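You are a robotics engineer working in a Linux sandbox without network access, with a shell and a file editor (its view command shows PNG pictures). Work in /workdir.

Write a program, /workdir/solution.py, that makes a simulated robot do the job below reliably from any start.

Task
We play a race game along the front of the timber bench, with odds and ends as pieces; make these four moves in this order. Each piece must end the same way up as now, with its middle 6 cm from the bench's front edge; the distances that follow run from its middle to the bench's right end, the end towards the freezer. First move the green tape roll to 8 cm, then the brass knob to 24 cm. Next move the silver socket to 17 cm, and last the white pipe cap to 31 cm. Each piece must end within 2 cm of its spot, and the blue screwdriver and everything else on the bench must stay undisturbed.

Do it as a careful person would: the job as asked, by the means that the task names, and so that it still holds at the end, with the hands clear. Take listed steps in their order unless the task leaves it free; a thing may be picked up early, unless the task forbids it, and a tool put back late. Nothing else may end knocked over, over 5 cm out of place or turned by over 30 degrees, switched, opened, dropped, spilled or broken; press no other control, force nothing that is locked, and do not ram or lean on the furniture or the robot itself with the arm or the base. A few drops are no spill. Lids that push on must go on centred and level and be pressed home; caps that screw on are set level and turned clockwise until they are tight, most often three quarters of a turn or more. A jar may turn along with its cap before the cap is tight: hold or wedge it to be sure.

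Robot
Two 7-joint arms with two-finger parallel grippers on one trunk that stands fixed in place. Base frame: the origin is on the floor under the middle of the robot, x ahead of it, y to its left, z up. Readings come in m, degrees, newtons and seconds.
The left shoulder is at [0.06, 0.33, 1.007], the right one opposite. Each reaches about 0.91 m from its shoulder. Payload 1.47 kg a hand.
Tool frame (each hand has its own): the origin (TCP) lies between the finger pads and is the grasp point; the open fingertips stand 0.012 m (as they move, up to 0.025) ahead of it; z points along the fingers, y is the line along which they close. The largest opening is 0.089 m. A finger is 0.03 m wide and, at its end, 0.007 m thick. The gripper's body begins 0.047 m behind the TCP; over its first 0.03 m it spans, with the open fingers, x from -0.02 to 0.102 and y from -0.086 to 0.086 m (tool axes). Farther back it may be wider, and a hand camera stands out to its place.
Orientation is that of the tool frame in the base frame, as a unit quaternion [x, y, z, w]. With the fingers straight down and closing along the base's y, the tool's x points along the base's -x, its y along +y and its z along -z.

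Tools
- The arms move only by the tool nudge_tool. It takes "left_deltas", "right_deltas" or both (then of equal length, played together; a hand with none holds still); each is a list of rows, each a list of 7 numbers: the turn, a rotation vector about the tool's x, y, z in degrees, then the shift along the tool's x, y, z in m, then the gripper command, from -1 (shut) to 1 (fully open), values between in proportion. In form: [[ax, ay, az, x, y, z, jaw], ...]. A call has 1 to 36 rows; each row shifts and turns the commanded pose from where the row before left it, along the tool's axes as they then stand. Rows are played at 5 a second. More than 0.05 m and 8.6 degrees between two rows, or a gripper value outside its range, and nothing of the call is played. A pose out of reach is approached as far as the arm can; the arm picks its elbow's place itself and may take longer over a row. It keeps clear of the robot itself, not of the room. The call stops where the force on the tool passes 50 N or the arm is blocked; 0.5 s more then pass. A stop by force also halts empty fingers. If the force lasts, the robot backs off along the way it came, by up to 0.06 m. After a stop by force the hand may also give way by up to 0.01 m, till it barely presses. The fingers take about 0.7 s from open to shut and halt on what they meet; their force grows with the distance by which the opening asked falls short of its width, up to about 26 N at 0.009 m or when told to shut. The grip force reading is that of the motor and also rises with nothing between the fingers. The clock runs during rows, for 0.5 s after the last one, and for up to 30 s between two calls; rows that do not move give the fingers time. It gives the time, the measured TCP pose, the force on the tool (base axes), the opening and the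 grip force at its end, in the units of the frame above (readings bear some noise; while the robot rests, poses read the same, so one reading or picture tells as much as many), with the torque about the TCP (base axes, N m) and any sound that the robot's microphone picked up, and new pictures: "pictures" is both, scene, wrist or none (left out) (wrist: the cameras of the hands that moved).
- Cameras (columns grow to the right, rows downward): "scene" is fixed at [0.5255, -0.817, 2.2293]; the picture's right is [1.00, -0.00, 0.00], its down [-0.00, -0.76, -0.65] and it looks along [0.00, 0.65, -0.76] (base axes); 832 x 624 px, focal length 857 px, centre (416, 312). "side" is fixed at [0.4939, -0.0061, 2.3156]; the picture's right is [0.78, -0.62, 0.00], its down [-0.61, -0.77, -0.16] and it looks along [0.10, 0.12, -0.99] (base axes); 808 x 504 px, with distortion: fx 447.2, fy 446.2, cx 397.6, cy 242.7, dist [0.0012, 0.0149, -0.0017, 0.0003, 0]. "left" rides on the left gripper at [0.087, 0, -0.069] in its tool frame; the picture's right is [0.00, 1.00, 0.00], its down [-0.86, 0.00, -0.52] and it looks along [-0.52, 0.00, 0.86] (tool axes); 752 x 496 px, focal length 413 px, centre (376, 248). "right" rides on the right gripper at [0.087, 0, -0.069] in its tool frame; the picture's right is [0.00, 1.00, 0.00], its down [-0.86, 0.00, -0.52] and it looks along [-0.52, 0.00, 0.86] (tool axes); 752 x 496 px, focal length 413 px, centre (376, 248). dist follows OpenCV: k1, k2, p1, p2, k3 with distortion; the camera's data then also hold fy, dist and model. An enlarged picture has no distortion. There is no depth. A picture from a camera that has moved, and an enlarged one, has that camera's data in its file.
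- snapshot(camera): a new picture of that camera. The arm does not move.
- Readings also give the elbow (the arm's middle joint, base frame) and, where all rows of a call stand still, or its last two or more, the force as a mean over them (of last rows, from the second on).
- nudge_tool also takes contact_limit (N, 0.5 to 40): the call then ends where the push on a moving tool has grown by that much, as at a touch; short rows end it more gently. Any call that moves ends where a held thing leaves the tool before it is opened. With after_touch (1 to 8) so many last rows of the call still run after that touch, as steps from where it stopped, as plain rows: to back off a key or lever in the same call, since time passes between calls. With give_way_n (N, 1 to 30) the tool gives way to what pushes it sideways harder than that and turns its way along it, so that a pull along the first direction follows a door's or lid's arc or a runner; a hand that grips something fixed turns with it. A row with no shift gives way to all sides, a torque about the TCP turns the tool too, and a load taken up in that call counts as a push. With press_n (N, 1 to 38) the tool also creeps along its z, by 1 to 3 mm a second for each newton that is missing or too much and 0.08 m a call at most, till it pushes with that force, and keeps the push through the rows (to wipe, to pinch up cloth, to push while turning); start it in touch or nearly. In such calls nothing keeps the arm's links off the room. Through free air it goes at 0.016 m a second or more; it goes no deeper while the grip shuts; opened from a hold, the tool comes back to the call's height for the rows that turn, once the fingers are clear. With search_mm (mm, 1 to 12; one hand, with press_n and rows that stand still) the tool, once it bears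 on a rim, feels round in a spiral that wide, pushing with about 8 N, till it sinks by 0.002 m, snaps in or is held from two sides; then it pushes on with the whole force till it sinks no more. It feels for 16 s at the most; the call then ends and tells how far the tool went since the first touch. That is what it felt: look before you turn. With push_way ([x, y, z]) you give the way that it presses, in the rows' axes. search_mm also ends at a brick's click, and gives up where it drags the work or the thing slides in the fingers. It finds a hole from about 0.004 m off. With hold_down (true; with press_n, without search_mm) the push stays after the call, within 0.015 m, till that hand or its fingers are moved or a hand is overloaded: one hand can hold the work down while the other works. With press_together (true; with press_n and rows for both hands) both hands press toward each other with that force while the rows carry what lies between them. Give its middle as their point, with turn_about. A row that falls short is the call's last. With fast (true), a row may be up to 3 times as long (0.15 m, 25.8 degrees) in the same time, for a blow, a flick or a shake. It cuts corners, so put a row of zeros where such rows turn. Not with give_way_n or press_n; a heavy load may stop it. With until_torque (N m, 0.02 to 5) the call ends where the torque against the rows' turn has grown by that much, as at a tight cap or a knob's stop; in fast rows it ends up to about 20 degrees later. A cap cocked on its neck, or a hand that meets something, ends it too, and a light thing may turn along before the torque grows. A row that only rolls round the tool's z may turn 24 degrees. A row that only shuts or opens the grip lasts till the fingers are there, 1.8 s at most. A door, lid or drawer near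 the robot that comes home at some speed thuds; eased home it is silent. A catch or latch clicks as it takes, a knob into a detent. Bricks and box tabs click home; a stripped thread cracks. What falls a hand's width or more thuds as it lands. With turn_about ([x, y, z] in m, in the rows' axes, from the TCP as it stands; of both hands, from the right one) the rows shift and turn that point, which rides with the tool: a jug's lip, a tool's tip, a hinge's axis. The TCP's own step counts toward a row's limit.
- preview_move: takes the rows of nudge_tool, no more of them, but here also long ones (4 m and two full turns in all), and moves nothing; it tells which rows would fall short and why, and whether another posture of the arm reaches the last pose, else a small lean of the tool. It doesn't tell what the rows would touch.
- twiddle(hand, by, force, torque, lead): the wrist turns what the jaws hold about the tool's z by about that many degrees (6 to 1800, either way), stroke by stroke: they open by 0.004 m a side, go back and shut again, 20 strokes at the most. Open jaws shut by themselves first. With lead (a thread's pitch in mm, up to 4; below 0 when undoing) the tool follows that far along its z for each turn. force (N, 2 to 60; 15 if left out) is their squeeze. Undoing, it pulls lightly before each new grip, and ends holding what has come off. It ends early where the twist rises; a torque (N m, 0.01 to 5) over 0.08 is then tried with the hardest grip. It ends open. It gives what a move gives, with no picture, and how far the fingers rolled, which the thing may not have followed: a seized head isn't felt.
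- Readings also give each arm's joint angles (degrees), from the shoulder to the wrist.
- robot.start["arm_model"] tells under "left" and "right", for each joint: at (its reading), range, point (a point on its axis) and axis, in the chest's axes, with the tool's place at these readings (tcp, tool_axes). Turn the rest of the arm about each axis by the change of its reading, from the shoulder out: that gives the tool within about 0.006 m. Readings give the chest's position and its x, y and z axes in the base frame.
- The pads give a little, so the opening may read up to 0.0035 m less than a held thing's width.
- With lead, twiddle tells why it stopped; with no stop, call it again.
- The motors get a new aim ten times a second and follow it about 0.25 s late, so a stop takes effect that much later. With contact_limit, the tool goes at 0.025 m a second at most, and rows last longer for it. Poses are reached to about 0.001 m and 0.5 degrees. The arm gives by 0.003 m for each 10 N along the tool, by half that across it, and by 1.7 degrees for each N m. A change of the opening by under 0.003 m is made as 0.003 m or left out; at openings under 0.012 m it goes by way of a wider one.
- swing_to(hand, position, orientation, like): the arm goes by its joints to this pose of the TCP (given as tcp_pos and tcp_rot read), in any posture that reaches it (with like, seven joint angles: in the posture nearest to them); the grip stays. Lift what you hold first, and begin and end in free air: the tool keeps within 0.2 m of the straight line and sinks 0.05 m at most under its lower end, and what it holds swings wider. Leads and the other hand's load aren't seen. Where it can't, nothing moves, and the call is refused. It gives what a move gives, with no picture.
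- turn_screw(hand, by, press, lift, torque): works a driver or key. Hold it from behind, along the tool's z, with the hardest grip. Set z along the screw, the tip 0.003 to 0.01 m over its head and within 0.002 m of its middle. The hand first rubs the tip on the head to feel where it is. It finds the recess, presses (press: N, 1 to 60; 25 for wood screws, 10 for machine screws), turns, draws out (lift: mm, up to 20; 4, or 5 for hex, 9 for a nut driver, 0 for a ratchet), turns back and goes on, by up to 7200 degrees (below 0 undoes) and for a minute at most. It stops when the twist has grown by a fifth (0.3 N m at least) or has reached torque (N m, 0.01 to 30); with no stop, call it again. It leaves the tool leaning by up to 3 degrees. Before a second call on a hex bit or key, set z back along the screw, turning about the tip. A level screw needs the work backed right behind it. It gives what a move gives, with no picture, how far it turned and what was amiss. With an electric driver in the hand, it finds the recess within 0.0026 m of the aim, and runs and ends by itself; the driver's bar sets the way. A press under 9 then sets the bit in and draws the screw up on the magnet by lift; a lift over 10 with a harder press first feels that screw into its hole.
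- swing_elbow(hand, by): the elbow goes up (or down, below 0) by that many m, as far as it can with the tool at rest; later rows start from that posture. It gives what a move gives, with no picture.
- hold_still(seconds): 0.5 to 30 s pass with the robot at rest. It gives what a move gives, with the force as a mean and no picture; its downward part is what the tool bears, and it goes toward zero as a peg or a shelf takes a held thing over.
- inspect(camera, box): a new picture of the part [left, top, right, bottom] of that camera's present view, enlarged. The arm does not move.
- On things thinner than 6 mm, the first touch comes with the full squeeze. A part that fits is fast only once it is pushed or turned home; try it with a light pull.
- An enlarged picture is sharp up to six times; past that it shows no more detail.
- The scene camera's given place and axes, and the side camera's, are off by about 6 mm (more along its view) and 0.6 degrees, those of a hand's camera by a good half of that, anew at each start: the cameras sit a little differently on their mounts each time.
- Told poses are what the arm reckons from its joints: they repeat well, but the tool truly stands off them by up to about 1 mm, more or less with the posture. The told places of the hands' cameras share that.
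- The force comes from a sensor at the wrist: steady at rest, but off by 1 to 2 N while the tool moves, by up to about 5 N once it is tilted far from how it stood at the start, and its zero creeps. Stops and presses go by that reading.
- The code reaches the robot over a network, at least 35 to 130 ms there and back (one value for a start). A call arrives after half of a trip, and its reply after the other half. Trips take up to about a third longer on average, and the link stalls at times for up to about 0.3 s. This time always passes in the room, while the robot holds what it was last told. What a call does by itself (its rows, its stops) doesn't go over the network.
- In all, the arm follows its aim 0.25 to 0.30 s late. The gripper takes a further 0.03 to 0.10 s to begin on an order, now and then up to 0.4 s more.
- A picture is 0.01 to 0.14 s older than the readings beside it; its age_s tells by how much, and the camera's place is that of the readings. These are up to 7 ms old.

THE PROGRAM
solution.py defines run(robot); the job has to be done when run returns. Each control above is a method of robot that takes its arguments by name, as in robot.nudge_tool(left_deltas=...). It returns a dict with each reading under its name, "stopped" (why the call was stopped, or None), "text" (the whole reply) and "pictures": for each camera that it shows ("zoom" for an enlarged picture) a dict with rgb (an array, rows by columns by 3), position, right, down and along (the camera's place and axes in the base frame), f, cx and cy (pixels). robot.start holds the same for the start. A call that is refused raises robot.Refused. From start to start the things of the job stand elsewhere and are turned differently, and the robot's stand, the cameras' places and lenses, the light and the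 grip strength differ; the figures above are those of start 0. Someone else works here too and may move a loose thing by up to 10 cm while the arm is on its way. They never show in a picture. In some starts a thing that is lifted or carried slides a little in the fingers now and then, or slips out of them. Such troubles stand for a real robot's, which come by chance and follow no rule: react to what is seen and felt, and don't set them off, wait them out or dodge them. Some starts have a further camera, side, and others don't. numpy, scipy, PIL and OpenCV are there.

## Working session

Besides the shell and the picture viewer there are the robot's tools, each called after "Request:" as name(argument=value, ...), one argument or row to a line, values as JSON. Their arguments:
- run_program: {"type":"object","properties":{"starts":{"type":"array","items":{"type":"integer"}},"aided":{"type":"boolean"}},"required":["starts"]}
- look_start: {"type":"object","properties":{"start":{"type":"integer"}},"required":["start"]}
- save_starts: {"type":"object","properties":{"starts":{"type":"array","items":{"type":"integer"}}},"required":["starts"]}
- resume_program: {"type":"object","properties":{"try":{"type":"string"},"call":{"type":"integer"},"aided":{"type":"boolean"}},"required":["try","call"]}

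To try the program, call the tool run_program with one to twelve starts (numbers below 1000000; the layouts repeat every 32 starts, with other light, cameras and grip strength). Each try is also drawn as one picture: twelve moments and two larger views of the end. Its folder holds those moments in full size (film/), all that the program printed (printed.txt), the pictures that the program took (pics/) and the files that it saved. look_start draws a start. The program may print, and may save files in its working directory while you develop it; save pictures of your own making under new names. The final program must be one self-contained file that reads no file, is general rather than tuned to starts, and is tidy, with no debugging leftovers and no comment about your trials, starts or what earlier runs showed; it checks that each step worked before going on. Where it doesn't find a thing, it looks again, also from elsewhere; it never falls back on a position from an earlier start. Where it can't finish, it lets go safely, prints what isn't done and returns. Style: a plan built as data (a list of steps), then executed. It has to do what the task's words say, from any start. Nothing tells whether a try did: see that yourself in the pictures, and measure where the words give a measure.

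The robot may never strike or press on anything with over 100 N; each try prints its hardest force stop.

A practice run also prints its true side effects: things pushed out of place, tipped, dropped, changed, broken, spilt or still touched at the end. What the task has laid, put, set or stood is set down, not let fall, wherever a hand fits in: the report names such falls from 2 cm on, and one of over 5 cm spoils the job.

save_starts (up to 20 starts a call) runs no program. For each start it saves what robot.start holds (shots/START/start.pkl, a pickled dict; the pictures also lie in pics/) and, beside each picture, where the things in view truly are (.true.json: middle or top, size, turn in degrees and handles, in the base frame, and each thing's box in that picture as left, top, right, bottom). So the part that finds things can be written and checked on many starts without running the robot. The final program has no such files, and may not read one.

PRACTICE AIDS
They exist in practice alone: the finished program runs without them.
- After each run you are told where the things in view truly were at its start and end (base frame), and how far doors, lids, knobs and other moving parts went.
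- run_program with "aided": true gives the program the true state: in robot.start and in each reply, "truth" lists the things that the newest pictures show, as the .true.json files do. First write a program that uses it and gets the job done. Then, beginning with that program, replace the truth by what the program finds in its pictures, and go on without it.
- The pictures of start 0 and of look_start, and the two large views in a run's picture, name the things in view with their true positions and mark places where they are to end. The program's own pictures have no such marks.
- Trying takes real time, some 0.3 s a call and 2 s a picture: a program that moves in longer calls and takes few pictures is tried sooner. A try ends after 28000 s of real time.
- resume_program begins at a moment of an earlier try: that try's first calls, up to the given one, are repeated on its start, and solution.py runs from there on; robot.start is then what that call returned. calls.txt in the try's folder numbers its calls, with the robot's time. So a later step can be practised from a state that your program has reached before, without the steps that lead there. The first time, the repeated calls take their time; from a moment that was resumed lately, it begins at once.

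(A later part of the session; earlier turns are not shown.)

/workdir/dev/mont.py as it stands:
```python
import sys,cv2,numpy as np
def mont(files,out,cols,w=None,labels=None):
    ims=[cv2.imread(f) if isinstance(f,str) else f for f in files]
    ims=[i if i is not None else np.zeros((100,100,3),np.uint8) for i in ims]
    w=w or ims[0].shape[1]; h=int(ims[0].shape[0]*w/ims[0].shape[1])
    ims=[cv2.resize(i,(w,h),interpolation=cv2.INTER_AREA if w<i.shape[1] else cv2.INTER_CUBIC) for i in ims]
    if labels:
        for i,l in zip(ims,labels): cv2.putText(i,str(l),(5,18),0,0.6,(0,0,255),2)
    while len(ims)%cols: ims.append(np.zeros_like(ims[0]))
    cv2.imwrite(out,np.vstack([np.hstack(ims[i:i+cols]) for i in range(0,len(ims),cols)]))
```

Request:
run_program(
  starts=[0],
  aided=true,
)

```text
start 0: the program ran to its end; ended at 184 s after 141 calls; force stops 0; side effects: none; picture: runs/007_start0/film.png
truly, at the start (base frame, m): tape roll middle [0.655, -0.098, 1.08], turned -96.0 degrees; cabinet knob middle [0.601, 0.09, 1.083], turned -65.0 degrees; socket middle [0.696, 0.01, 1.085], turned -60.0 degrees; pipe cap middle [0.684, 0.369, 1.081], turned 83.0 degrees; screwdriver middle [0.621, 0.249, 1.085], turned 88.0 degrees
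truly, at the end (base frame, m): tape roll middle [0.64, -0.26, 1.08], turned -107.0 degrees; cabinet knob middle [0.659, 0.099, 1.083], turned -18.0 degrees; socket middle [0.64, -0.17, 1.085], turned -60.0 degrees; pipe cap middle [0.64, -0.031, 1.081], turned 68.0 degrees; screwdriver middle [0.621, 0.249, 1.085], turned 88.0 degrees; screwdriver middle [0.61, 0.55, 1.085], turned -90.0 degrees
truly, parts that move: black chest second drawer slides from 0 (shut) to 213 (open) mm: 0 at the start, 0 to 0 on the way, 0 at the end; black chest third drawer slides from 0 (shut) to 213 (open) mm: 0 at the start, 0 to 0 on the way, 0 at the end; black chest bottom drawer slides from 0 (shut) to 213 (open) mm: 0 at the start, 0 to 0 on the way, 0 at the end; black chest fourth drawer slides from 0 (shut) to 213 (open) mm: 0 at the start, 0 to 0 on the way, 0 at the end; black chest top drawer slides from 0 (shut) to 213 (open) mm: 0 at the start, 0 to 0 on the way, 0 at the end
48 0.048 0.1 [0.0, -0.2, -0.2] None
144 r back e [-0.3  0.6 -0.1] [0. 0.]  gap 0.048 0.0 F [0.4, -0.1, -0.5] j [  38   -7  -17  108  -19   47 -150] elb [-0.5   0.01  0.23] 
146 r check [ 0.02  0.17  0.1  10.    0.  ] c0.1 e [-0.8  0.  -0.3] [ 0.2 -0.1]  gap 0.0884 0.1 F [-0.2, 0.0, -0.5] j [  34   13  -20   70    2   87 -165] elb [-0.41  0.06  0.21] 
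socket off by [-0.  0.]
149 r park e [0.6 0.4 1.2] [0.1 0.1]  gap 0.0884 0.1 F [0.2, 0.7, -0.9] j [  31  -41  -12  103  -18  112 -126] elb [-0.65 -0.08  0.19] 
152 l near [ 0.02  0.71  0.1  10.   15.  ] c0.3 e [-0.2 -1.1 -0.4] [-0.  -0.3]  gap 0.0884 0.0 F [0.2, -0.2, -0.3] j [  27    8  -34   78    3   86 -172] elb [-0.43  0.66  0.22] 
pipe cap at [0.104 0.709] cost 0.2 left [ 0.1    0.708  0.032 30.    15.   ] [ 0.056  0.31   0.032 30.     0.   ]
155 l hover e [-1.   0.6  1.3] [0.1 0.3]  gap 0.0464 0.1 F [0.3, -0.1, -0.5] j [  30    1  -32   97   -8   52 -162] elb [-0.46  0.67  0.23] 
158 l down e [-0.7  0.2 -0.6] [ 0.  -0.2]  gap 0.0464 0.1 F [0.1, -0.1, -0.2] j [  28    7  -32   99   -3   46 -166] elb [-0.44  0.66  0.22] 
   grip 0.02 0.0296 24.3 [0.0, -0.1, -0.1] None
   carry: lift max 0.042 room 0.0106 over 3.0 u 0.03 0.09999999999999999
161 l lift e [ 0.6 -0.6  0. ] [ 0.1 -0.2]  gap 0.0296 24.4 F [0.2, -0.2, -0.4] j [  28    7  -32   96   -4   48 -166] elb [-0.43  0.66  0.22] 
169 l carry e [ 1.7 -0.2  0.4] [0.1 0.6]  gap 0.0296 24.4 F [0.1, 0.1, -0.3] j [  50   23  -17   73  -12   60 -140] elb [-0.4   0.56  0.19] 
171 l set e [-0.  -0.4 -0.1] [ 0.1 -0.1]  gap 0.0296 24.0 F [-0.4, 0.0, 0.8] j [  50   23  -17   76  -12   57 -140] elb [-0.41  0.56  0.19] 
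   grip 0.046 0.046 0.0 [0.0, -0.3, -0.3] None
173 l back e [-0.1 -0.6  0.4] [-0.  0.]  gap 0.046 0.1 F [0.2, -0.2, -0.2] j [  51   19  -16   73  -14   65 -140] elb [-0.42  0.57  0.2 ] 
175 l check [  0.02   0.31   0.1   25.   -22.  ] c2.8 e [ 0.   0.3 -0.2] [0.2 0.1]  gap 0.0888 0.1 F [0.1, -0.3, -0.3] j [  43   19  -10   69   -2   68 -167] elb [-0.41  0.58  0.2 ] 
pipe cap off by [-0.    -0.001]
178 l park e [ 0.2  1.3 -0.5] [-0.5 -0.2]  gap 0.0888 0.2 F [-0.1, -0.3, -0.1] j [  33  -42  -14  103  -19  112 -126] elb [-0.64  0.76  0.19] 
181 r final [ 0.    0.2   0.15 15.    5.  ] c0.8 e [ 0.4 -0.1 -0.9] [-0.2  0. ]  gap 0.0884 0.0 F [0.0, 0.2, -0.4] j [  39   12  -21   65    1   89 -166] elb [-0.42  0.06  0.21] 
184 r park e [-1.3  0.4 -1.5] [-0.2 -0.3]  gap 0.0884 0.1 F [-0.2, 0.4, -0.3] j [  32  -42  -13  104  -18  112 -126] elb [-0.65 -0.08  0.19]
```

```bash
cd /workdir; grep -n -A16 "^knob at" runs/007_start0/printed.txt | cut -c1-190 | head -36; cd dev; cat > logs.py <<'E'
import pickle,cv2,numpy as np,glob
def load(run):
    L=pickle.load(open(glob.glob(f'/workdir/runs/{run}*/log.pkl')[0],'rb'))
    for e in L:
        for p in e['r']['pictures'].values(): p['rgb']=cv2.imdecode(p['rgb'],1)
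    return L
def pic(e): return e['r']['pictures'][e['hand']]
E
python3 -c "
from logs import *
from mont import *
L=load('007')[1:]
L=L[4:24]
mont([pic(e)['rgb'][:,:,::-1].copy() for e in L],'../viz/a.png',5,w=390,labels=[e['tag'] for e in L])
"
```

```text
23:knob at [0.021 0.43 ] cost 0.2 right [ 0.017  0.429  0.043 30.    10.   ] [ 0.056  0.24   0.043 30.     0.   ]
24-44 r hover e [-0.5 -0.1 -1.3] [0.1 0.1]  gap 0.0324 0.1 F [0.1, -0.2, -0.4] j [  57   18  -16   74  -12   63 -145] elb [-0.43  0.12  0.2 ] 
25-47 r down e [0.4 0.4 1.4] [0.2 0.3]  gap 0.0324 0.1 F [0.1, -0.2, 0.0] j [  54   22  -16   75  -11   58 -145] elb [-0.42  0.13  0.19] 
26-   grip 0 0.0208 26.4 [-0.9, -0.5, 3.9] None
27-   carry: lift max 0.015 room 0.0215 over 0.0 u 0.02 0.06
28-49 r lift e [ 0.6 -0.1 -4.9] [-0.4 -0.3] stopped in row 2 (right hand): the held thing left the tool; the commanded pose is now the measured one gap 0.0 21.2 F [-0.2, -0.1, 0.1] j [  54  
29-   grip 0.032 0.032 0.0 [0.0, 0.0, -0.5] None
30-52 r back e [0.2 0.1 0.1] [ 0.  -0.1]  gap 0.032 0.1 F [0.1, -0.3, -0.4] j [  55   20  -15   69  -11   66 -145] elb [-0.43  0.12  0.2 ] 
31-54 r check [ 0.03  0.43  0.1  30.   22.  ] c5.0 e [-0.3 -0.1 -0.3] [-0.1 -0.1]  gap 0.0888 0.1 F [0.3, -0.5, -0.4] j [  48   24  -12   64   -4   64 -163] elb [-0.4   0.13  0.19] 
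32-knob off by [-0.03   0.193]
33-56 r near [ 0.02  0.43  0.1  30.   30.  ] c5.4 e [-0.1  0.   0.5] [-0.1  0.2]  gap 0.0888 0.1 F [-0.1, -0.6, -0.2] j [  45   22   -8   66    0   62 -172] elb [-0.4   0.12  0.19] 
34:knob at [0.03  0.433] cost 0.2 right [ 0.026  0.432  0.043 30.    15.   ] [ 0.056  0.24   0.043 30.     0.   ]
35-58 r hover e [-0.  -0.3 -0.8] [0.1 0.1]  gap 0.0324 0.0 F [0.2, -0.4, -0.3] j [  52   19  -12   73  -10   62 -151] elb [-0.42  0.12  0.2 ] 
36-61 r down e [ 0.2 -0.1  0. ] [0.1 0.1]  gap 0.0324 0.1 F [0.1, -0.4, -0.1] j [  50   23  -12   74  -10   56 -151] elb [-0.41  0.13  0.19] 
37-   grip 0 0.0208 26.1 [-0.4, -0.6, 3.8] None
38-   carry: lift max 0.015 room 0.0207 over 0.0 u 0.03 0.06
39-64 r lift e [ 0.5 -0.7 -5.5] [-0.2 -0.3] stopped in row 2 (right hand): the held thing left the tool; the commanded pose is now the measured one gap 0.0 20.8 F [0.0, -0.1, -0.2] j [  50  
40-   grip 0.032 0.032 0.0 [0.2, -0.3, -0.3] None
41-67 r back e [0.2 0.6 0.4] [0. 0.]  gap 0.032 0.1 F [0.0, -0.5, -0.3] j [  51   20  -11   69  -10   65 -151] elb [-0.42  0.12  0.19] 
42-68 r check [ 0.03  0.43  0.1  30.   22.  ] c5.0 e [-0.2 -0.4 -0.6] [ 0.  -0.1]  gap 0.0884 0.0 F [0.3, -0.5, -0.2] j [  46   23   -9   65   -5   64 -162] elb [-0.4   0.12  0.19] 
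43-knob off by [-0.02   0.195]
44-70 r near [ 0.02  0.44  0.1  30.   30.  ] c5.4 e [-0.5  0.3  0.7] [0.1 0. ]  gap 0.0888 0.1 F [0.2, -0.7, 0.4] j [  44   22   -6   66   -2   62 -171] elb [-0.4   0.12  0.19] 
45:knob at [0.04  0.435] cost 0.3 right [ 0.036  0.433  0.043 30.    22.   ] [ 0.056  0.24   0.043 30.     0.   ]
46-72 r hover e [-0.4 -0.3 -0.9] [-0.1  0.4]  gap 0.0316 0.1 F [0.1, -0.4, -0.2] j [  47   19   -8   72   -7   60 -161] elb [-0.42  0.11  0.2 ] 
47-75 r down e [ 0.9  0.2 -0.4] [ 0.  -0.1]  gap 0.0316 0.1 F [0.1, -0.6, -0.1] j [  45   24   -7   73   -7   54 -160] elb [-0.4   0.12  0.18] 
48-   grip 0 0.0252 25.9 [0.0, -0.2, 0.5] None
49-   carry: lift max 0.015 room 0.0204 over 0.0 u 0.039999999999999994 0.06
50-78 r lift e [ 0.4 -0.8 -0.4] [-0.5 -0.2] stopped in row 2 (right hand): the held thing left the tool; the commanded pose is now the measured one gap 0.0 21.2 F [0.2, -0.3, 0.0] j [  45   
51-   grip 0.032 0.032 0.0 [0.3, -0.3, -0.1] None
52-81 r back e [ 0.1 -0.1  0.4] [0.  0.2]  gap 0.032 0.0 F [0.1, -0.2, -0.4] j [  45   21   -6   67   -7   64 -160] elb [-0.41  0.11  0.19] 
53-82 r check [ 0.03  0.42  0.1  30.   22.  ] c5.0 e [ 0.2 -0.7 -0.2] [ 0.3 -0.1]  gap 0.0884 0.0 F [0.3, -0.3, -0.3] j [  44   23   -6   66   -6   63 -162] elb [-0.4   0.12  0.19] 
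54-knob off by [-0.013  0.198]
55-84 r near [ 0.02  0.44  0.1  30.   30.  ] c5.5 e [-0.1  0.2 -0.5] [-0.4 -0.2]  gap 0.0884 0.1 F [0.4, -0.7, 0.3] j [  42   24   -4   64   -4   64 -170] elb [-0.4   0.12  0.18] 
56:knob at [0.047 0.438] cost 0.3 right [ 0.043  0.436  0.043 30.    22.   ] [ 0.056  0.24   0.043 30.     0.   ]
57-86 r hover e [ 0.1 -0.2  0.1] [0.3 0.2]  gap 0.032 0.0 F [0.2, -0.6, -0.4] j [  44   20   -6   70   -7   60 -160] elb [-0.41  0.11  0.19] 
58-89 r down e [ 0.2 -0.3  0.3] [0.1 0.2]  gap 0.032 0.0 F [0.1, -0.2, 0.0] j [  43   25   -5   71   -8   55 -160] elb [-0.39  0.12  0.18] 
```

View /workdir/viz/a.png

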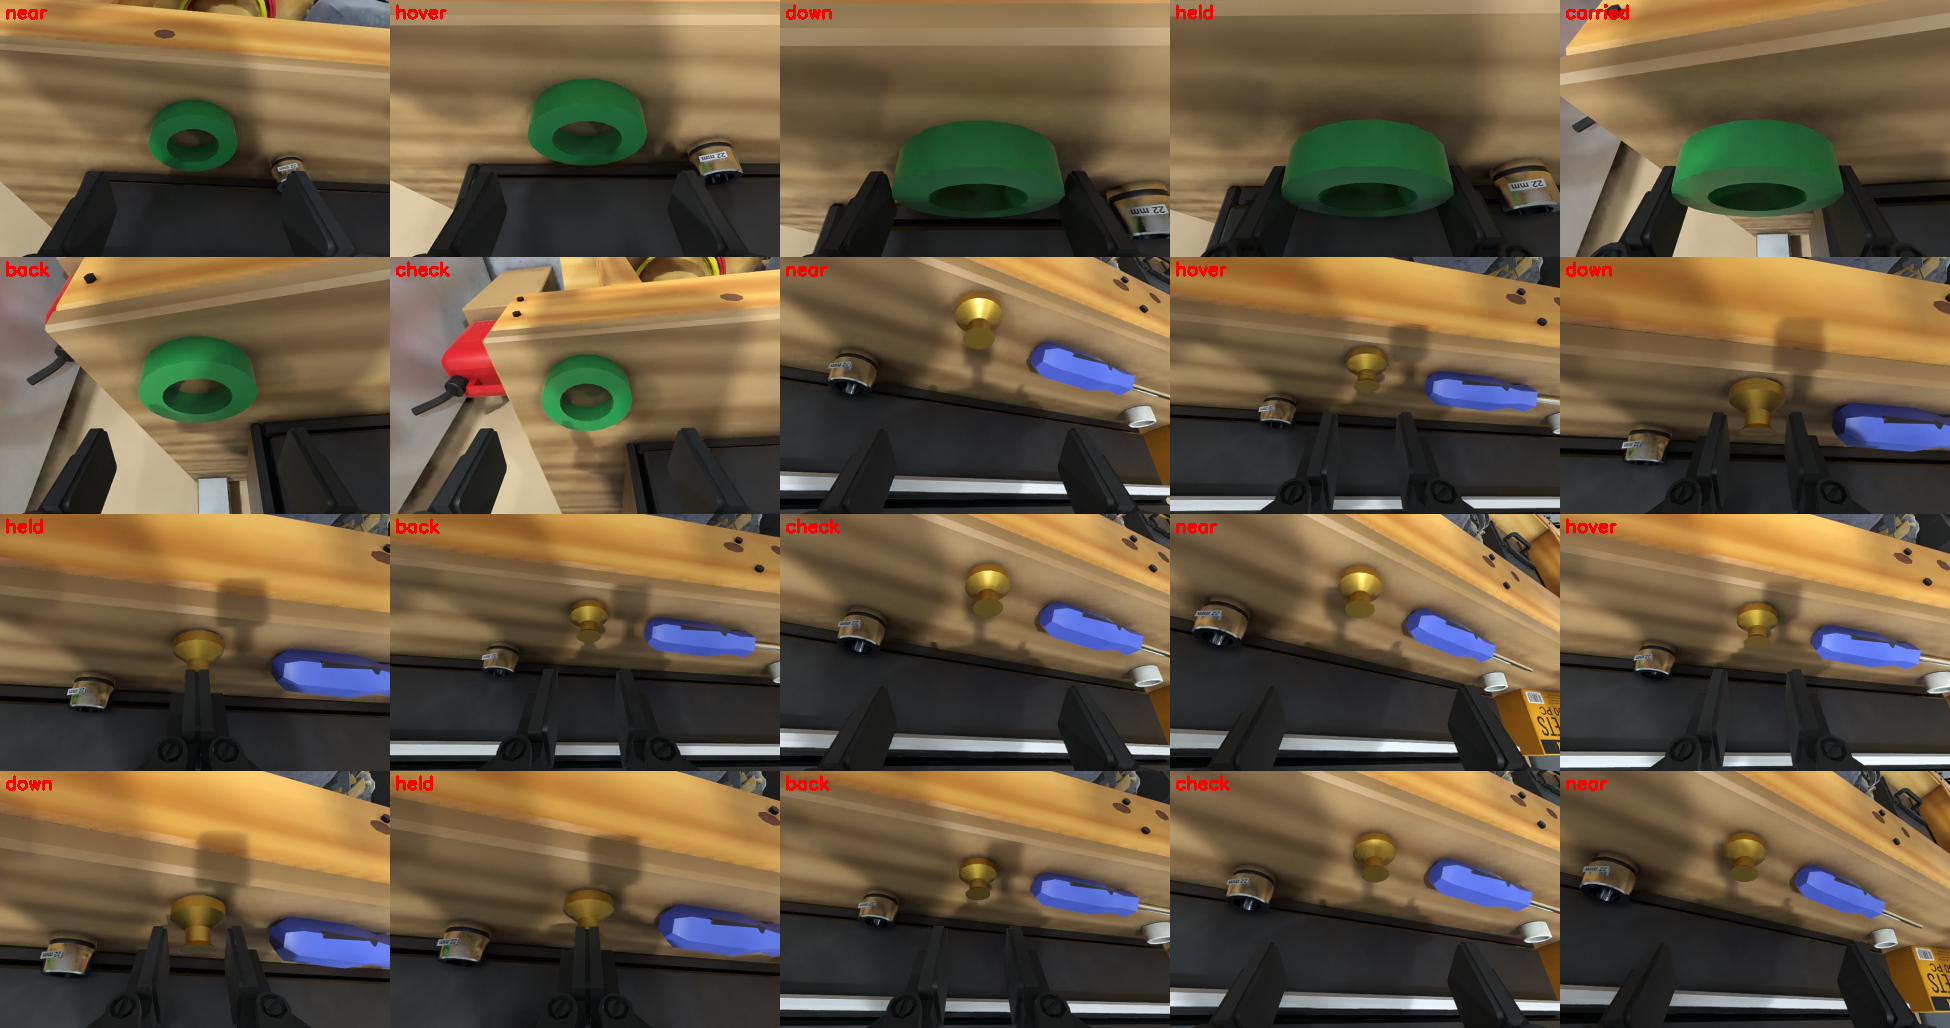

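```bash
cd /workdir; ls; ls dev runs; cat dev/plan.py
```

```text
dev
pics
runs
shots
solution.py
start0
viz
dev:
aided_tail.py
coarse.pkl
coarse.py
coarse2.py
logs.py
mont.py
plan.py
t_plan.py
truth.py
util.py

runs:
003_start7
004_start4
005_start0
006_start4
007_start0
import itertools
from dataclasses import dataclass
import numpy as np
from scipy.spatial.transform import Rotation

BENCH_TOP = 1.07
CHEST = ((0.155, 0.45), (0.122, 0.778), (0.0, 0.45))
HANDLES = [((0.119, 0.14), (0.145, 0.755), (h - 0.007, h + 0.007)) for h in (0.103, 0.193, 0.273, 0.333, 0.391)]
SLAB = ((0.0, 0.56), (0.0, 1.6), (-0.101, 0.0))

@dataclass(frozen=True)
class Shape:
    radius: float
    height: float
    grip_width: float
    grip_height: float

SHAPES = {
    "tape roll": Shape(0.040, 0.019, 0.080, 0.003),
    "knob": Shape(0.016, 0.027, 0.018, 0.014),
    "socket": Shape(0.017, 0.030, 0.034, 0.004),
    "pipe cap": Shape(0.016, 0.022, 0.032, 0.003),
}
FULL_GAP = 0.089

class Frame:
    def __init__(self, yaw, u, v):
        self.numbers = np.array([yaw, u, v])
        c, s = np.cos(yaw), np.sin(yaw)
        self.axes = np.array([[c, -s, 0], [s, c, 0], [0, 0, 1]])
        self.origin = self.axes @ [u, v, BENCH_TOP]
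    def to_base(self, p): return np.asarray(p) @ self.axes.T + self.origin
    def from_base(self, p): return (np.asarray(p) - self.origin) @ self.axes

def tool_axes(poses):
    poses = np.asarray(poses, float)
    lean, yaw = np.radians(poses[..., 3]), np.radians(poses[..., 4])
    cl, sl, cy, sy = np.cos(lean), np.sin(lean), np.cos(yaw), np.sin(yaw)
    return np.stack([np.stack([-cl * cy, -sy, sl * cy], -1), np.stack([-cl * sy, cy, sl * sy], -1), np.stack([-sl, 0 * sl, -cl], -1)], -2)

def tip_length(gap):
    return np.sqrt(0.055 ** 2 - (gap / 2 - 0.009) ** 2) - 0.030

def box_skin(box, step):
    axes = [np.linspace(lo, hi, int(np.ceil(abs(hi - lo) / step)) + 1) for lo, hi in box]
    pts = np.stack(np.meshgrid(*axes, indexing="ij"), -1)
    skin = np.ones(pts.shape[:3], bool)
    skin[1:-1, 1:-1, 1:-1] = False
    return pts[skin]

def hand_points(gap):
    g, tip = gap / 2, tip_length(gap)
    finger = np.vstack([
        box_skin(((-0.015, 0.015), (g, g + 0.007), (tip - 0.041, tip)), 0.008),
        box_skin(((-0.010, 0.010), (g + 0.007, g + 0.015), (tip - 0.045, tip - 0.008)), 0.010),
        box_skin(((-0.013, 0.013), (g, g + 0.028), (tip - 0.060, tip - 0.046)), 0.014),
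        box_skin(((-0.010, 0.010), (g + 0.02, 0.066 + g * 0.45), (-0.10, tip - 0.062)), 0.02)])
    body = np.vstack([
        box_skin(((-0.024, 0.028), (-0.05, 0.05), (-0.10, -0.048)), 0.015),
        box_skin(((-0.038, 0.038), (-0.045, 0.045), (-0.30, -0.11)), 0.025),
        box_skin(((-0.058, -0.03), (-0.025, 0.025), (-0.124, -0.082)), 0.012),
        [(x, y, z) for x, z in ((0.098, -0.066), (0.112, -0.088), (0.074, -0.078), (0.086, -0.072), (0.105, -0.077), (0.05, -0.108)) for y in (-0.016, 0, 0.016)]])
    return np.vstack([finger, finger * [1, -1, 1], body])

def box_distance(pts, box):
    box = np.array(box)
    d = np.maximum(box[:, 0] - pts, pts - box[:, 1])
    return np.linalg.norm(np.maximum(d, 0), axis=-1) + np.minimum(d.max(-1), 0)

def lump_distance(pts, lump):
    a, b, radius, height = lump
    along = np.asarray(b) - a
    rel = pts[..., :2] - a
    t = np.clip(rel @ along / max(along @ along, 1e-9), 0, 1)
    side, top = np.linalg.norm(rel - t[..., None] * along, axis=-1) - radius, pts[..., 2] - height
    return np.hypot(np.maximum(side, 0), np.maximum(top, 0)) + np.minimum(np.maximum(side, top), 0)

def clearance(poses, gap, lumps, detail=False):
    poses = np.asarray(poses, float)
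    local = hand_points(gap)
    pts = local @ np.swapaxes(tool_axes(poses), -1, -2) + poses[..., None, :3]
    d = [box_distance(pts, b).min(-1) for b in (CHEST, *HANDLES[:3])]
    d.append(box_distance(pts[..., local[:, 2] < -0.045, :], SLAB).min(-1))
    d += [lump_distance(pts, l).min(-1) for l in lumps]
    return np.array(d) if detail else np.min(d, 0)

SHOULDER = {"left": (0.06, 0.33, 1.007), "right": (0.06, -0.33, 1.007)}
def arm_need(hand, frame, poses):
    poses = np.asarray(poses, float)
    d = np.einsum("...i,...ij->...j", frame.from_base(SHOULDER[hand]) - poses[..., :3], tool_axes(poses))
    reach = np.hypot(np.hypot(d[..., 0], d[..., 1]) - 0.076, d[..., 2] + 0.247)
    twist = np.degrees(np.arctan2(d[..., 1] * (1 if hand == "left" else -1), d[..., 0]))
    return reach, twist

def strain(hand, frame, poses):
    reach, twist = arm_need(hand, frame, poses)
    cost = (np.maximum(reach - 0.59, 0) / 0.02) ** 2 + (np.maximum(14 - twist, 0) / 10) ** 2
    return np.where((reach > 0.643) | (twist < -25), np.inf, cost)

def grip_pose(shape, at, lean, yaw):
    lean, yaw = np.broadcast_arrays(np.asarray(lean, float), np.asarray(yaw, float))
    pose = np.stack(np.broadcast_arrays(at[0], at[1], shape.grip_height, lean, yaw), -1)
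    back = 0.009 * np.cos(np.radians(2 * lean))
    pose[..., 0] -= back * np.cos(np.radians(yaw))
    pose[..., 1] -= back * np.sin(np.radians(yaw))
    pose[..., :3] -= tool_axes(pose) @ [0.015, 0, tip_length(shape.grip_width)]
    return pose

def drawn_back(poses, rise):
    poses = np.array(poses, float)
    z = tool_axes(poses)[..., 2]
    poses[..., :3] += z * (rise / z[..., 2:])
    return poses

LEANS = np.arange(15, 51, 5); YAWS = np.array([-60,-50,-40,-30,-22,-15,-10,-5,0,5,10,15,22,30,40,50,60])
def grip_costs(shape, at, lumps, frame, gap):
    poses = grip_pose(shape, at, LEANS[:, None], YAWS[None])
    way = np.stack([drawn_back(poses, r) for r in (0, 0.02, 0.045)])
    room = clearance(way, gap, lumps).min(0)
    cost = np.where(room < 0.002, np.inf, (np.maximum(0.012 - room, 0) / 0.004) ** 2) + (poses[..., 4] / 60) ** 2 + ((poses[..., 3] - 25) / 20) ** 2
    return poses, room, {h: cost + strain(h, frame, way).max(0) for h in SHOULDER}
```

```bash
cd /workdir; cat dev/aided_tail.py; cat dev/util.py dev/logs.py dev/truth.py dev/mont.py
```

```text
import cv2, pickle
from scipy import ndimage
from scipy.optimize import minimize
WOOD,DARK,LIGHT=1,2,3
BOXES=[(WOOD,(0,0.56),(0,1.6),(-0.69,-0.595)),(WOOD,*SLAB),(DARK,*CHEST)]+[(LIGHT,*h) for h in HANDLES]
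CORN=np.array([list(itertools.product(*b[1:])) for b in BOXES],float)
def project(pic,pts):
    d=pts-pic['position']
    depth=np.maximum(d@pic['along'],1e-3)
    return pic['cx']-0.5+pic['f']*(d@pic['right'])/depth, pic['cy']-0.5+pic['f']*(d@pic['down'])/depth
def classes(pic):
    small=cv2.resize(pic['rgb'].astype(np.float32),None,fx=1/4,fy=1/4,interpolation=cv2.INTER_AREA)
    L=np.log(small+8)
    warm=L[...,0]-L[...,2]; warm-=np.percentile(warm,20)
    hue=L[...,0]-2*L[...,1]+L[...,2]
    lum=L.mean(2); lum-=np.percentile(lum,90)
    wood=(warm>0.35)&(np.abs(hue)<0.6)&(lum>-1.4)
    return np.where(wood,0,np.where(lum<-0.85,1,2))
def paint(pose,pic,shape):
    x,y=project(pic,Frame(*pose).to_base(CORN))
    P=(np.clip((np.stack([x,y],-1)+0.5)/4-0.5,-2000,2000)*8).astype(np.int32)
    lab=np.zeros(shape,np.uint8)
    for b,p in zip(BOXES,P): cv2.fillConvexPoly(lab,cv2.convexHull(p),b[0],shift=3)
    return lab
W=np.array([[0,0,0],[1,-0.5,-1.5],[-2,1,-0.7],[-2,-1,2]],np.float32)
def fit(pics):
    C=[(p,classes(p)) for p in pics]
    def sc(pose): return sum(W.ravel()[paint(pose,p,c.shape)*3+c].sum() for p,c in C)/1000
    g=list(itertools.product(np.radians(np.arange(-90,91,15)),np.arange(0.35,0.81,0.075),np.arange(-0.9,0.11,0.2)))
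    g.sort(key=lambda x:-sc(x));res=[]
    for x in g[:4]:
        x=np.array(x)
        for k in (1,0.3):
            r=minimize(lambda x:-float(sc(x)),x,method='Nelder-Mead',options=dict(initial_simplex=np.vstack([x,x+k*np.diag([0.1,0.04,0.08])]),xatol=2e-3,fatol=0.02));x=r.x
        res.append((-r.fun,*r.x))
    return max(res)[1:]

def carry_path(shape,p0,p1,a,b,lumps):
    n=max(2,int(np.ceil(abs(b[1]-a[1])/0.012))+1)
    us=np.arange(0.02,0.125,0.01);lifts=np.array([0.015,0.024,0.033,0.042])
    vs=np.linspace(a[1],b[1],n);yaws=np.linspace(p0[4],p1[4],n)
    V,U,H=np.meshgrid(vs,us,lifts,indexing='ij')
    poses=grip_pose(shape,(U,V),p0[3]+0*U,yaws[:,None,None]+0*U);poses[...,2]+=H
    room=np.stack([clearance(p,shape.grip_width,lumps) for p in poses])
    foot=np.stack([U,V,H],-1);over=np.zeros(U.shape)
    for l in lumps:
        fat=(l[0],l[1],l[2]+shape.radius,l[3])
        room=np.minimum(room,lump_distance(foot,fat))
        over=np.maximum(over,lump_distance(foot*[1,1,0],fat)<0.008)
    room=np.minimum(room,CHEST[0][0]-shape.radius-U)
    cost=H*0.6+(np.maximum(0.014-room,0)/0.004)**3*0.01+over*0.05+np.maximum(0.06-U,0)**2*20
    step=np.linalg.norm(np.stack(np.meshgrid([-.012,0,.012],[-.01,0,.01],[-.009,0,.009],indexing='ij'),-1),axis=-1)
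    total=np.full(U.shape,1e6);end=(n-1,np.abs(us-b[0]).argmin(),0);total[end]=0
    for _ in range(3*n+30):
        total=np.minimum(total,ndimage.grey_erosion(total,structure=-step,mode='constant',cval=1e6)+cost)
    cell=(0,np.abs(us-a[0]).argmin(),0);cells=[cell];pad=np.pad(total,1,constant_values=1e6)
    while cell!=end:
        near=pad[cell[0]:cell[0]+3,cell[1]:cell[1]+3,cell[2]:cell[2]+3]+step;near[1,1,1]=1e6
        cell=tuple(int(x) for x in np.add(cell,np.unravel_index(near.argmin(),near.shape))-1);cells.append(cell)
    idx=tuple(np.array(cells).T);path=poses[idx]
    path[0]=p0+[0,0,lifts[0],0,0];path[-1]=p1+[0,0,lifts[0],0,0]
    path[1:-1]=(path[:-2]+2*path[1:-1]+path[2:])/4
    print('   carry: lift max',H[idx].max(),'room',round(room[idx].min(),4),'over',over[idx].sum(),'u',U[idx].min(),U[idx].max())
    return path

TN={'tape roll':'tape roll','cabinet knob':'knob','socket':'socket','pipe cap':'pipe cap'}
class Job:
    def __init__(s,robot):
        s.robot=robot;s.r=robot.start;s.log=[];s.P={};s.driver=None
        s.gap={'left':FULL_GAP,'right':FULL_GAP}
        yaw,u,v=fit([robot.start['pictures'][k] for k in ('scene','left','right')])
        yaw=np.radians(round(np.degrees(yaw)/45)*45);u=round((u-0.525)/0.05)*0.05+0.53;v=round((v+0.34)/0.05)*0.05-0.34
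        s.F=Frame(yaw,u,v);print('bench',np.degrees(yaw),u,v);s.note(robot.start,'start',None)
    def note(s,r,tag,hand):
        for t in r.get('truth',[]) or []:
            if t['name'] in TN: s.P[TN[t['name']]]=s.F.from_base(t['centre'])[:2]
            elif t['name']=='screwdriver' and 0.3<s.F.from_base(t['centre'])[1]<0.8: s.driver=(s.F.from_base(t['centre'])[:2],np.radians(t['yaw'])-s.F.numbers[0])
        if r.get('pictures'):
            pics={k:{**p,'rgb':cv2.imencode('.png',p['rgb'])[1]} for k,p in r['pictures'].items() if k!='side'}
            s.log.append(dict(tag=tag,hand=hand,frame=s.F.numbers,r={**{k:v for k,v in r.items() if k!='pictures'},'pictures':pics}))
    def lumps(s,but):
        c,y=s.driver;a=np.array([np.cos(y),np.sin(y)])
        L=[(c-0.085*a,c-0.015*a,0.016,0.03),(c,c+0.097*a,0.003,0.018),(np.array([0.03,0.79]),np.array([0.03,0.9]),0.004,0.018),(np.array([0.13,0.86]),np.array([0.13,0.92]),0.035,0.11)]
        return L+[(p,p,SHAPES[m].radius,SHAPES[m].height) for m,p in s.P.items() if m!=but]
    def pose(s,h):
        R=s.F.axes.T@Rotation.from_quat(s.r[h+'_tcp_rot']).as_matrix()
        return np.r_[s.F.from_base(s.r[h+'_tcp_pos']),np.degrees(np.arctan2(-R[2,0],-R[2,2])),np.degrees(np.arctan2(-R[0,1],R[1,1]))]
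    def rows(s,h,path,step,turn):
        way=[s.pose(h)]
        for p in path:
            d=p-way[-1];n=max(1,int(np.ceil(max(np.linalg.norm(d[:3])/step,np.linalg.norm(d[3:])/turn))))
            way+=list(np.linspace(way[-1],p,n+1)[1:])
        way=np.array(way);R=tool_axes(way);R[0]=s.F.axes.T@Rotation.from_quat(s.r[h+'_tcp_rot']).as_matrix()
        jaw=float(np.clip(2*s.gap[h]/FULL_GAP-1,-1,1))
        return [[*map(float,Rotation.from_matrix(R[i].T@R[i+1]).as_rotvec(degrees=True)),*map(float,(way[i+1,:3]-way[i,:3])@R[i]),jaw] for i in range(len(way)-1)]
    def go(s,h,path,step=0.04,turn=7.5,tag='',rest=0,**k):
        rows=s.rows(h,path,step,turn);rows+=[[0]*6+[rows[-1][6]]]*rest
        while rows:
            s.r=s.robot.nudge_tool(**{h+'_deltas':rows[:36]},**k);rows=rows[36:]
            if s.r['stopped']: break
        e=s.pose(h)-path[-1];r=s.r
        extra={k:v for k,v in r.items() if not k.startswith(('left_','right_','chest','truth','text','pictures','stopped','clock')) and 'joints allow' not in k}
        print(f"{r['clock']:.0f} {h[0]} {tag} e",np.round(e[:3]*1000,1),np.round(e[3:],1),r['stopped'] or '','gap',r[h+'_finger_gap'],r[h+'_gripper_force'],'F',r[h+'_ft_force'],'j',np.round(r[h+'_joint angles']).astype(int),'elb',np.round(s.F.from_base(r[h+'_elbow']),2),extra or '')
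        return r
    def grip(s,h,gap):
        s.gap[h]=gap;s.r=r=s.robot.nudge_tool(**{h+'_deltas':[[0]*6+[float(np.clip(2*gap/FULL_GAP-1,-1,1))]]})
        print('   grip',gap,r[h+'_finger_gap'],r[h+'_gripper_force'],r[h+'_ft_force'],r['stopped'])
    def look(s,h,tag):
        r=s.robot.snapshot(camera=h);s.note({**s.r,**r},tag,h)
    def trip(s,h,goal):
        def up(p): return np.array([min(p[0],0.03),p[1],max(p[2],0.10),p[3],p[4]])
        a=s.pose(h)
        return [p for p in (up(a),up(goal)) if np.abs(p-a).max()>1e-3 and np.abs(p-goal).max()>1e-3]+[goal]
    def park(s,h):
        side=1 if h=='left' else -1
        goal=np.r_[s.F.from_base([0.30,0.36*side,1.25]),10,side*40-np.degrees(s.F.numbers[0])]
        if np.linalg.norm((s.pose(h)-goal)[:3])>0.02: s.go(h,s.trip(h,goal),tag='park')
    def use(s,h): s.park('left' if h=='right' else 'right')
    def view(s,v,h0,u0,hands,tag):
        poses=np.array([[u0+0.105*(np.cos(np.radians(y))-1)+(t-10)*0.0008,v+0.0*np.sin(np.radians(y)),h0,t,y] for t in (10,15,20,25,30) for y in YAWS])
        c,h,i=min((c.min(),h,c.argmin()) for h in hands for c in [strain(h,s.F,poses)+(poses[:,4]/40)**2+((poses[:,3]-10)/10)**2])
        s.use(h);s.gap[h]=FULL_GAP;s.go(h,s.trip(h,poses[i]),tag=f'{tag} {np.round(poses[i],2)} c{c:.1f}',rest=1);s.look(h,tag);return h
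    def choose(s,n,g):
        sh=SHAPES[n];L=s.lumps(n);gap=min(FULL_GAP,sh.grip_width+0.014)
        p1,r1,c1=grip_costs(sh,s.P[n],L,s.F,gap);p2,r2,c2=grip_costs(sh,g,L,s.F,gap)
        c,h,i=min((c1[h][i].min()+c2[h][i].min(),h,i) for h in c1 for i in range(len(LEANS)))
        return c,h,p1[i,c1[h][i].argmin()],p2[i,c2[h][i].argmin()],gap
    def move(s,n,g):
        sh=SHAPES[n]
        for k in range(5):
            c,h,a,b,gap=s.choose(n,g)
            s.view(s.P[n][1],0.10,0.02,[h],'near')
            c,h,a,b,gap=s.choose(n,g);at=s.P[n].copy();print(n,'at',at.round(3),'cost',round(c,1),h,a.round(3),b.round(3))
            s.use(h);s.gap[h]=gap;s.go(h,s.trip(h,drawn_back(a,0.045)),tag='hover',rest=1);s.look(h,'hover')
            if np.linalg.norm(s.P[n]-at)>0.003: print('MOVED');continue
            s.go(h,[a],step=0.005,tag='down',contact_limit=5);s.look(h,'down')
            s.grip(h,sh.grip_width-0.012 if sh.grip_width>0.024 else 0)
            path=carry_path(sh,a,b,at,g,s.lumps(n))
            r=s.go(h,path[:1],step=0.008,tag='lift');s.look(h,'held')
            if not r['stopped']: r=s.go(h,path[1:],step=0.02,tag='carry');s.look(h,'carried')
            if not r['stopped']: s.go(h,[b-[0,0,0.0005,0,0]],step=0.003,tag='set',contact_limit=4)
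            s.grip(h,gap);s.go(h,[drawn_back(s.pose(h),0.045)],step=0.015,tag='back',rest=1);s.look(h,'back')
            s.view(s.pose(h)[1],0.10,0.02,[h],'check')
            print(n,'off by',(s.P[n]-g).round(4))
            if np.linalg.norm(s.P[n]-g)<0.008: return
def run(robot):
    np.set_printoptions(suppress=True,linewidth=200)
    j=Job(robot)
    try:
        j.view(0.12,0.16,-0.05,SHOULDER,'first')
        for v in (0.10,0.38,0.66): j.view(v,0.15,0.0,SHOULDER,'survey')
        for n,v in (('tape roll',0.08),('knob',0.24),('socket',0.17),('pipe cap',0.31)): j.move(n,np.array([0.06,v]))
        j.view(0.2,0.15,0.0,SHOULDER,'final')
        j.park('left');j.park('right')
    finally: pickle.dump(j.log,open('log.pkl','wb'))
import json,cv2,numpy as np,glob,pickle
def loadpic(f):
    c=json.load(open(f.replace('.png','.json')))
    for k in ('position','right','down','along'): c[k]=np.array(c[k],float)
    c['rgb']=cv2.imread(f)[:,:,::-1].copy()
    return c
def proj(c,P):
    d=np.asarray(P,float)-c['position']
    z=d@c['along']
    return np.stack([c['cx']+c['f']*(d@c['right'])/z,c['cy']+c.get('fy',c['f'])*(d@c['down'])/z],-1)
def rect(c,o,a,b,ra,rb,res=0.0005,grid=0.01):
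    A=np.arange(ra[0],ra[1],res);B=np.arange(rb[0],rb[1],res)
    P=np.array(o)+A[None,:,None]*np.array(a)+B[:,None,None]*np.array(b)
    uv=(proj(c,P)-0.5).astype(np.float32)
    im=cv2.remap(c['rgb'][:,:,::-1].copy(),uv[...,0],uv[...,1],cv2.INTER_CUBIC)
    if grid:
        ov=im.copy()
        for k in range(int(np.ceil(ra[0]/grid)),int(ra[1]/grid)+1):
            x=int(round((k*grid-ra[0])/res));cv2.line(ov,(x,0),(x,9999),(0,0,255) if k%5==0 else (255,200,0),1)
            if k%5==0: cv2.putText(im,f'{k*grid:.2f}',(x+2,12),0,0.45,(0,0,255),1);cv2.putText(ov,f'{k*grid:.2f}',(x+2,12),0,0.45,(0,0,255),1)
        for k in range(int(np.ceil(rb[0]/grid)),int(rb[1]/grid)+1):
            y=int(round((k*grid-rb[0])/res));cv2.line(ov,(0,y),(9999,y),(0,0,255) if k%5==0 else (255,200,0),1)
            if k%5==0: cv2.putText(im,f'{k*grid:.2f}',(2,y-2),0,0.45,(0,0,255),1);cv2.putText(ov,f'{k*grid:.2f}',(2,y-2),0,0.45,(0,0,255),1)
        im=cv2.addWeighted(im,0.65,ov,0.35,0)
    return im
import pickle,cv2,numpy as np,glob
def load(run):
    L=pickle.load(open(glob.glob(f'/workdir/runs/{run}*/log.pkl')[0],'rb'))
    for e in L:
        for p in e['r']['pictures'].values(): p['rgb']=cv2.imdecode(p['rgb'],1)
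    return L
def pic(e): return e['r']['pictures'][e['hand']]
import pickle,json,glob,numpy as np
C=pickle.load(open('/workdir/dev/coarse.pkl','rb'))
def bench(s):
    s%=32
    yaw,u,v=C[s]
    if s+32 in C: yaw,u,v=(np.array(C[s])+C[s+32])/2
    yaw=np.radians(round(np.degrees(yaw)/45)*45);u=round((u-0.53)/0.05)*0.05+0.53;v=round((v+0.34)/0.05)*0.05-0.34
    if s==27:u=0.63
    if s==26:v=-0.39
    if s==31:v=-0.39
    return yaw,u,v
def tob(s,p):
    yaw,u,v=bench(s);c,sn=np.cos(yaw),np.sin(yaw)
    return np.array([c*p[0]+sn*p[1]-u,-sn*p[0]+c*p[1]-v])
NAMES={'tape roll':'tape','cabinet knob':'knob','socket':'socket','pipe cap':'cap','screwdriver':'driver'}
def things(s):
    T={}
    for t in json.load(open(f'/workdir/shots/{s%32}/pics/000_scene.true.json'))['things']+[t for f in glob.glob(f'/workdir/shots/{s%32}/pics/*.true.json') for t in json.load(open(f))['things']]:
        if t['name'] in NAMES and NAMES[t['name']] not in T:
            T[NAMES[t['name']]]=np.r_[tob(s,t['centre']),t['yaw']-np.degrees(bench(s)[0])]
    return T
GOAL={'tape':0.08,'knob':0.24,'socket':0.17,'cap':0.31};RAD={'tape':0.04,'knob':0.016,'socket':0.017,'cap':0.016}
if __name__=='__main__':
    for s in range(32):
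        T=things(s);b=bench(s);o=list(GOAL);w=[]
        for i,n in enumerate(o):
            for m in o[i+1:]:
                g=np.hypot(*(T[m][:2]-[0.06,GOAL[n]]))-RAD[n]-RAD[m]
                if g<0.025:w.append(f'{n} goal/{m} gap {g*1000:.0f}')
            d=np.hypot(*(T[n][:2]-[0.06,GOAL[n]]))
            if d<0.06:w.append(f'{n} is {d*1000:.0f} from goal')
        print(s,f'{np.degrees(b[0]):.0f} {b[1]:.2f} {b[2]:.2f} |',' '.join(f'{n[0]}:{t[0]:.3f},{t[1]:.3f}' for n,t in T.items()),f"{T['driver'][2]:.0f}",w)
import sys,cv2,numpy as np
def mont(files,out,cols,w=None,labels=None):
    ims=[cv2.imread(f) if isinstance(f,str) else f for f in files]
    ims=[i if i is not None else np.zeros((100,100,3),np.uint8) for i in ims]
    w=w or ims[0].shape[1]; h=int(ims[0].shape[0]*w/ims[0].shape[1])
    ims=[cv2.resize(i,(w,h),interpolation=cv2.INTER_AREA if w<i.shape[1] else cv2.INTER_CUBIC) for i in ims]
    if labels:
        for i,l in zip(ims,labels): cv2.putText(i,str(l),(5,18),0,0.6,(0,0,255),2)
    while len(ims)%cols: ims.append(np.zeros_like(ims[0]))
    cv2.imwrite(out,np.vstack([np.hstack(ims[i:i+cols]) for i in range(0,len(ims),cols)]))
```

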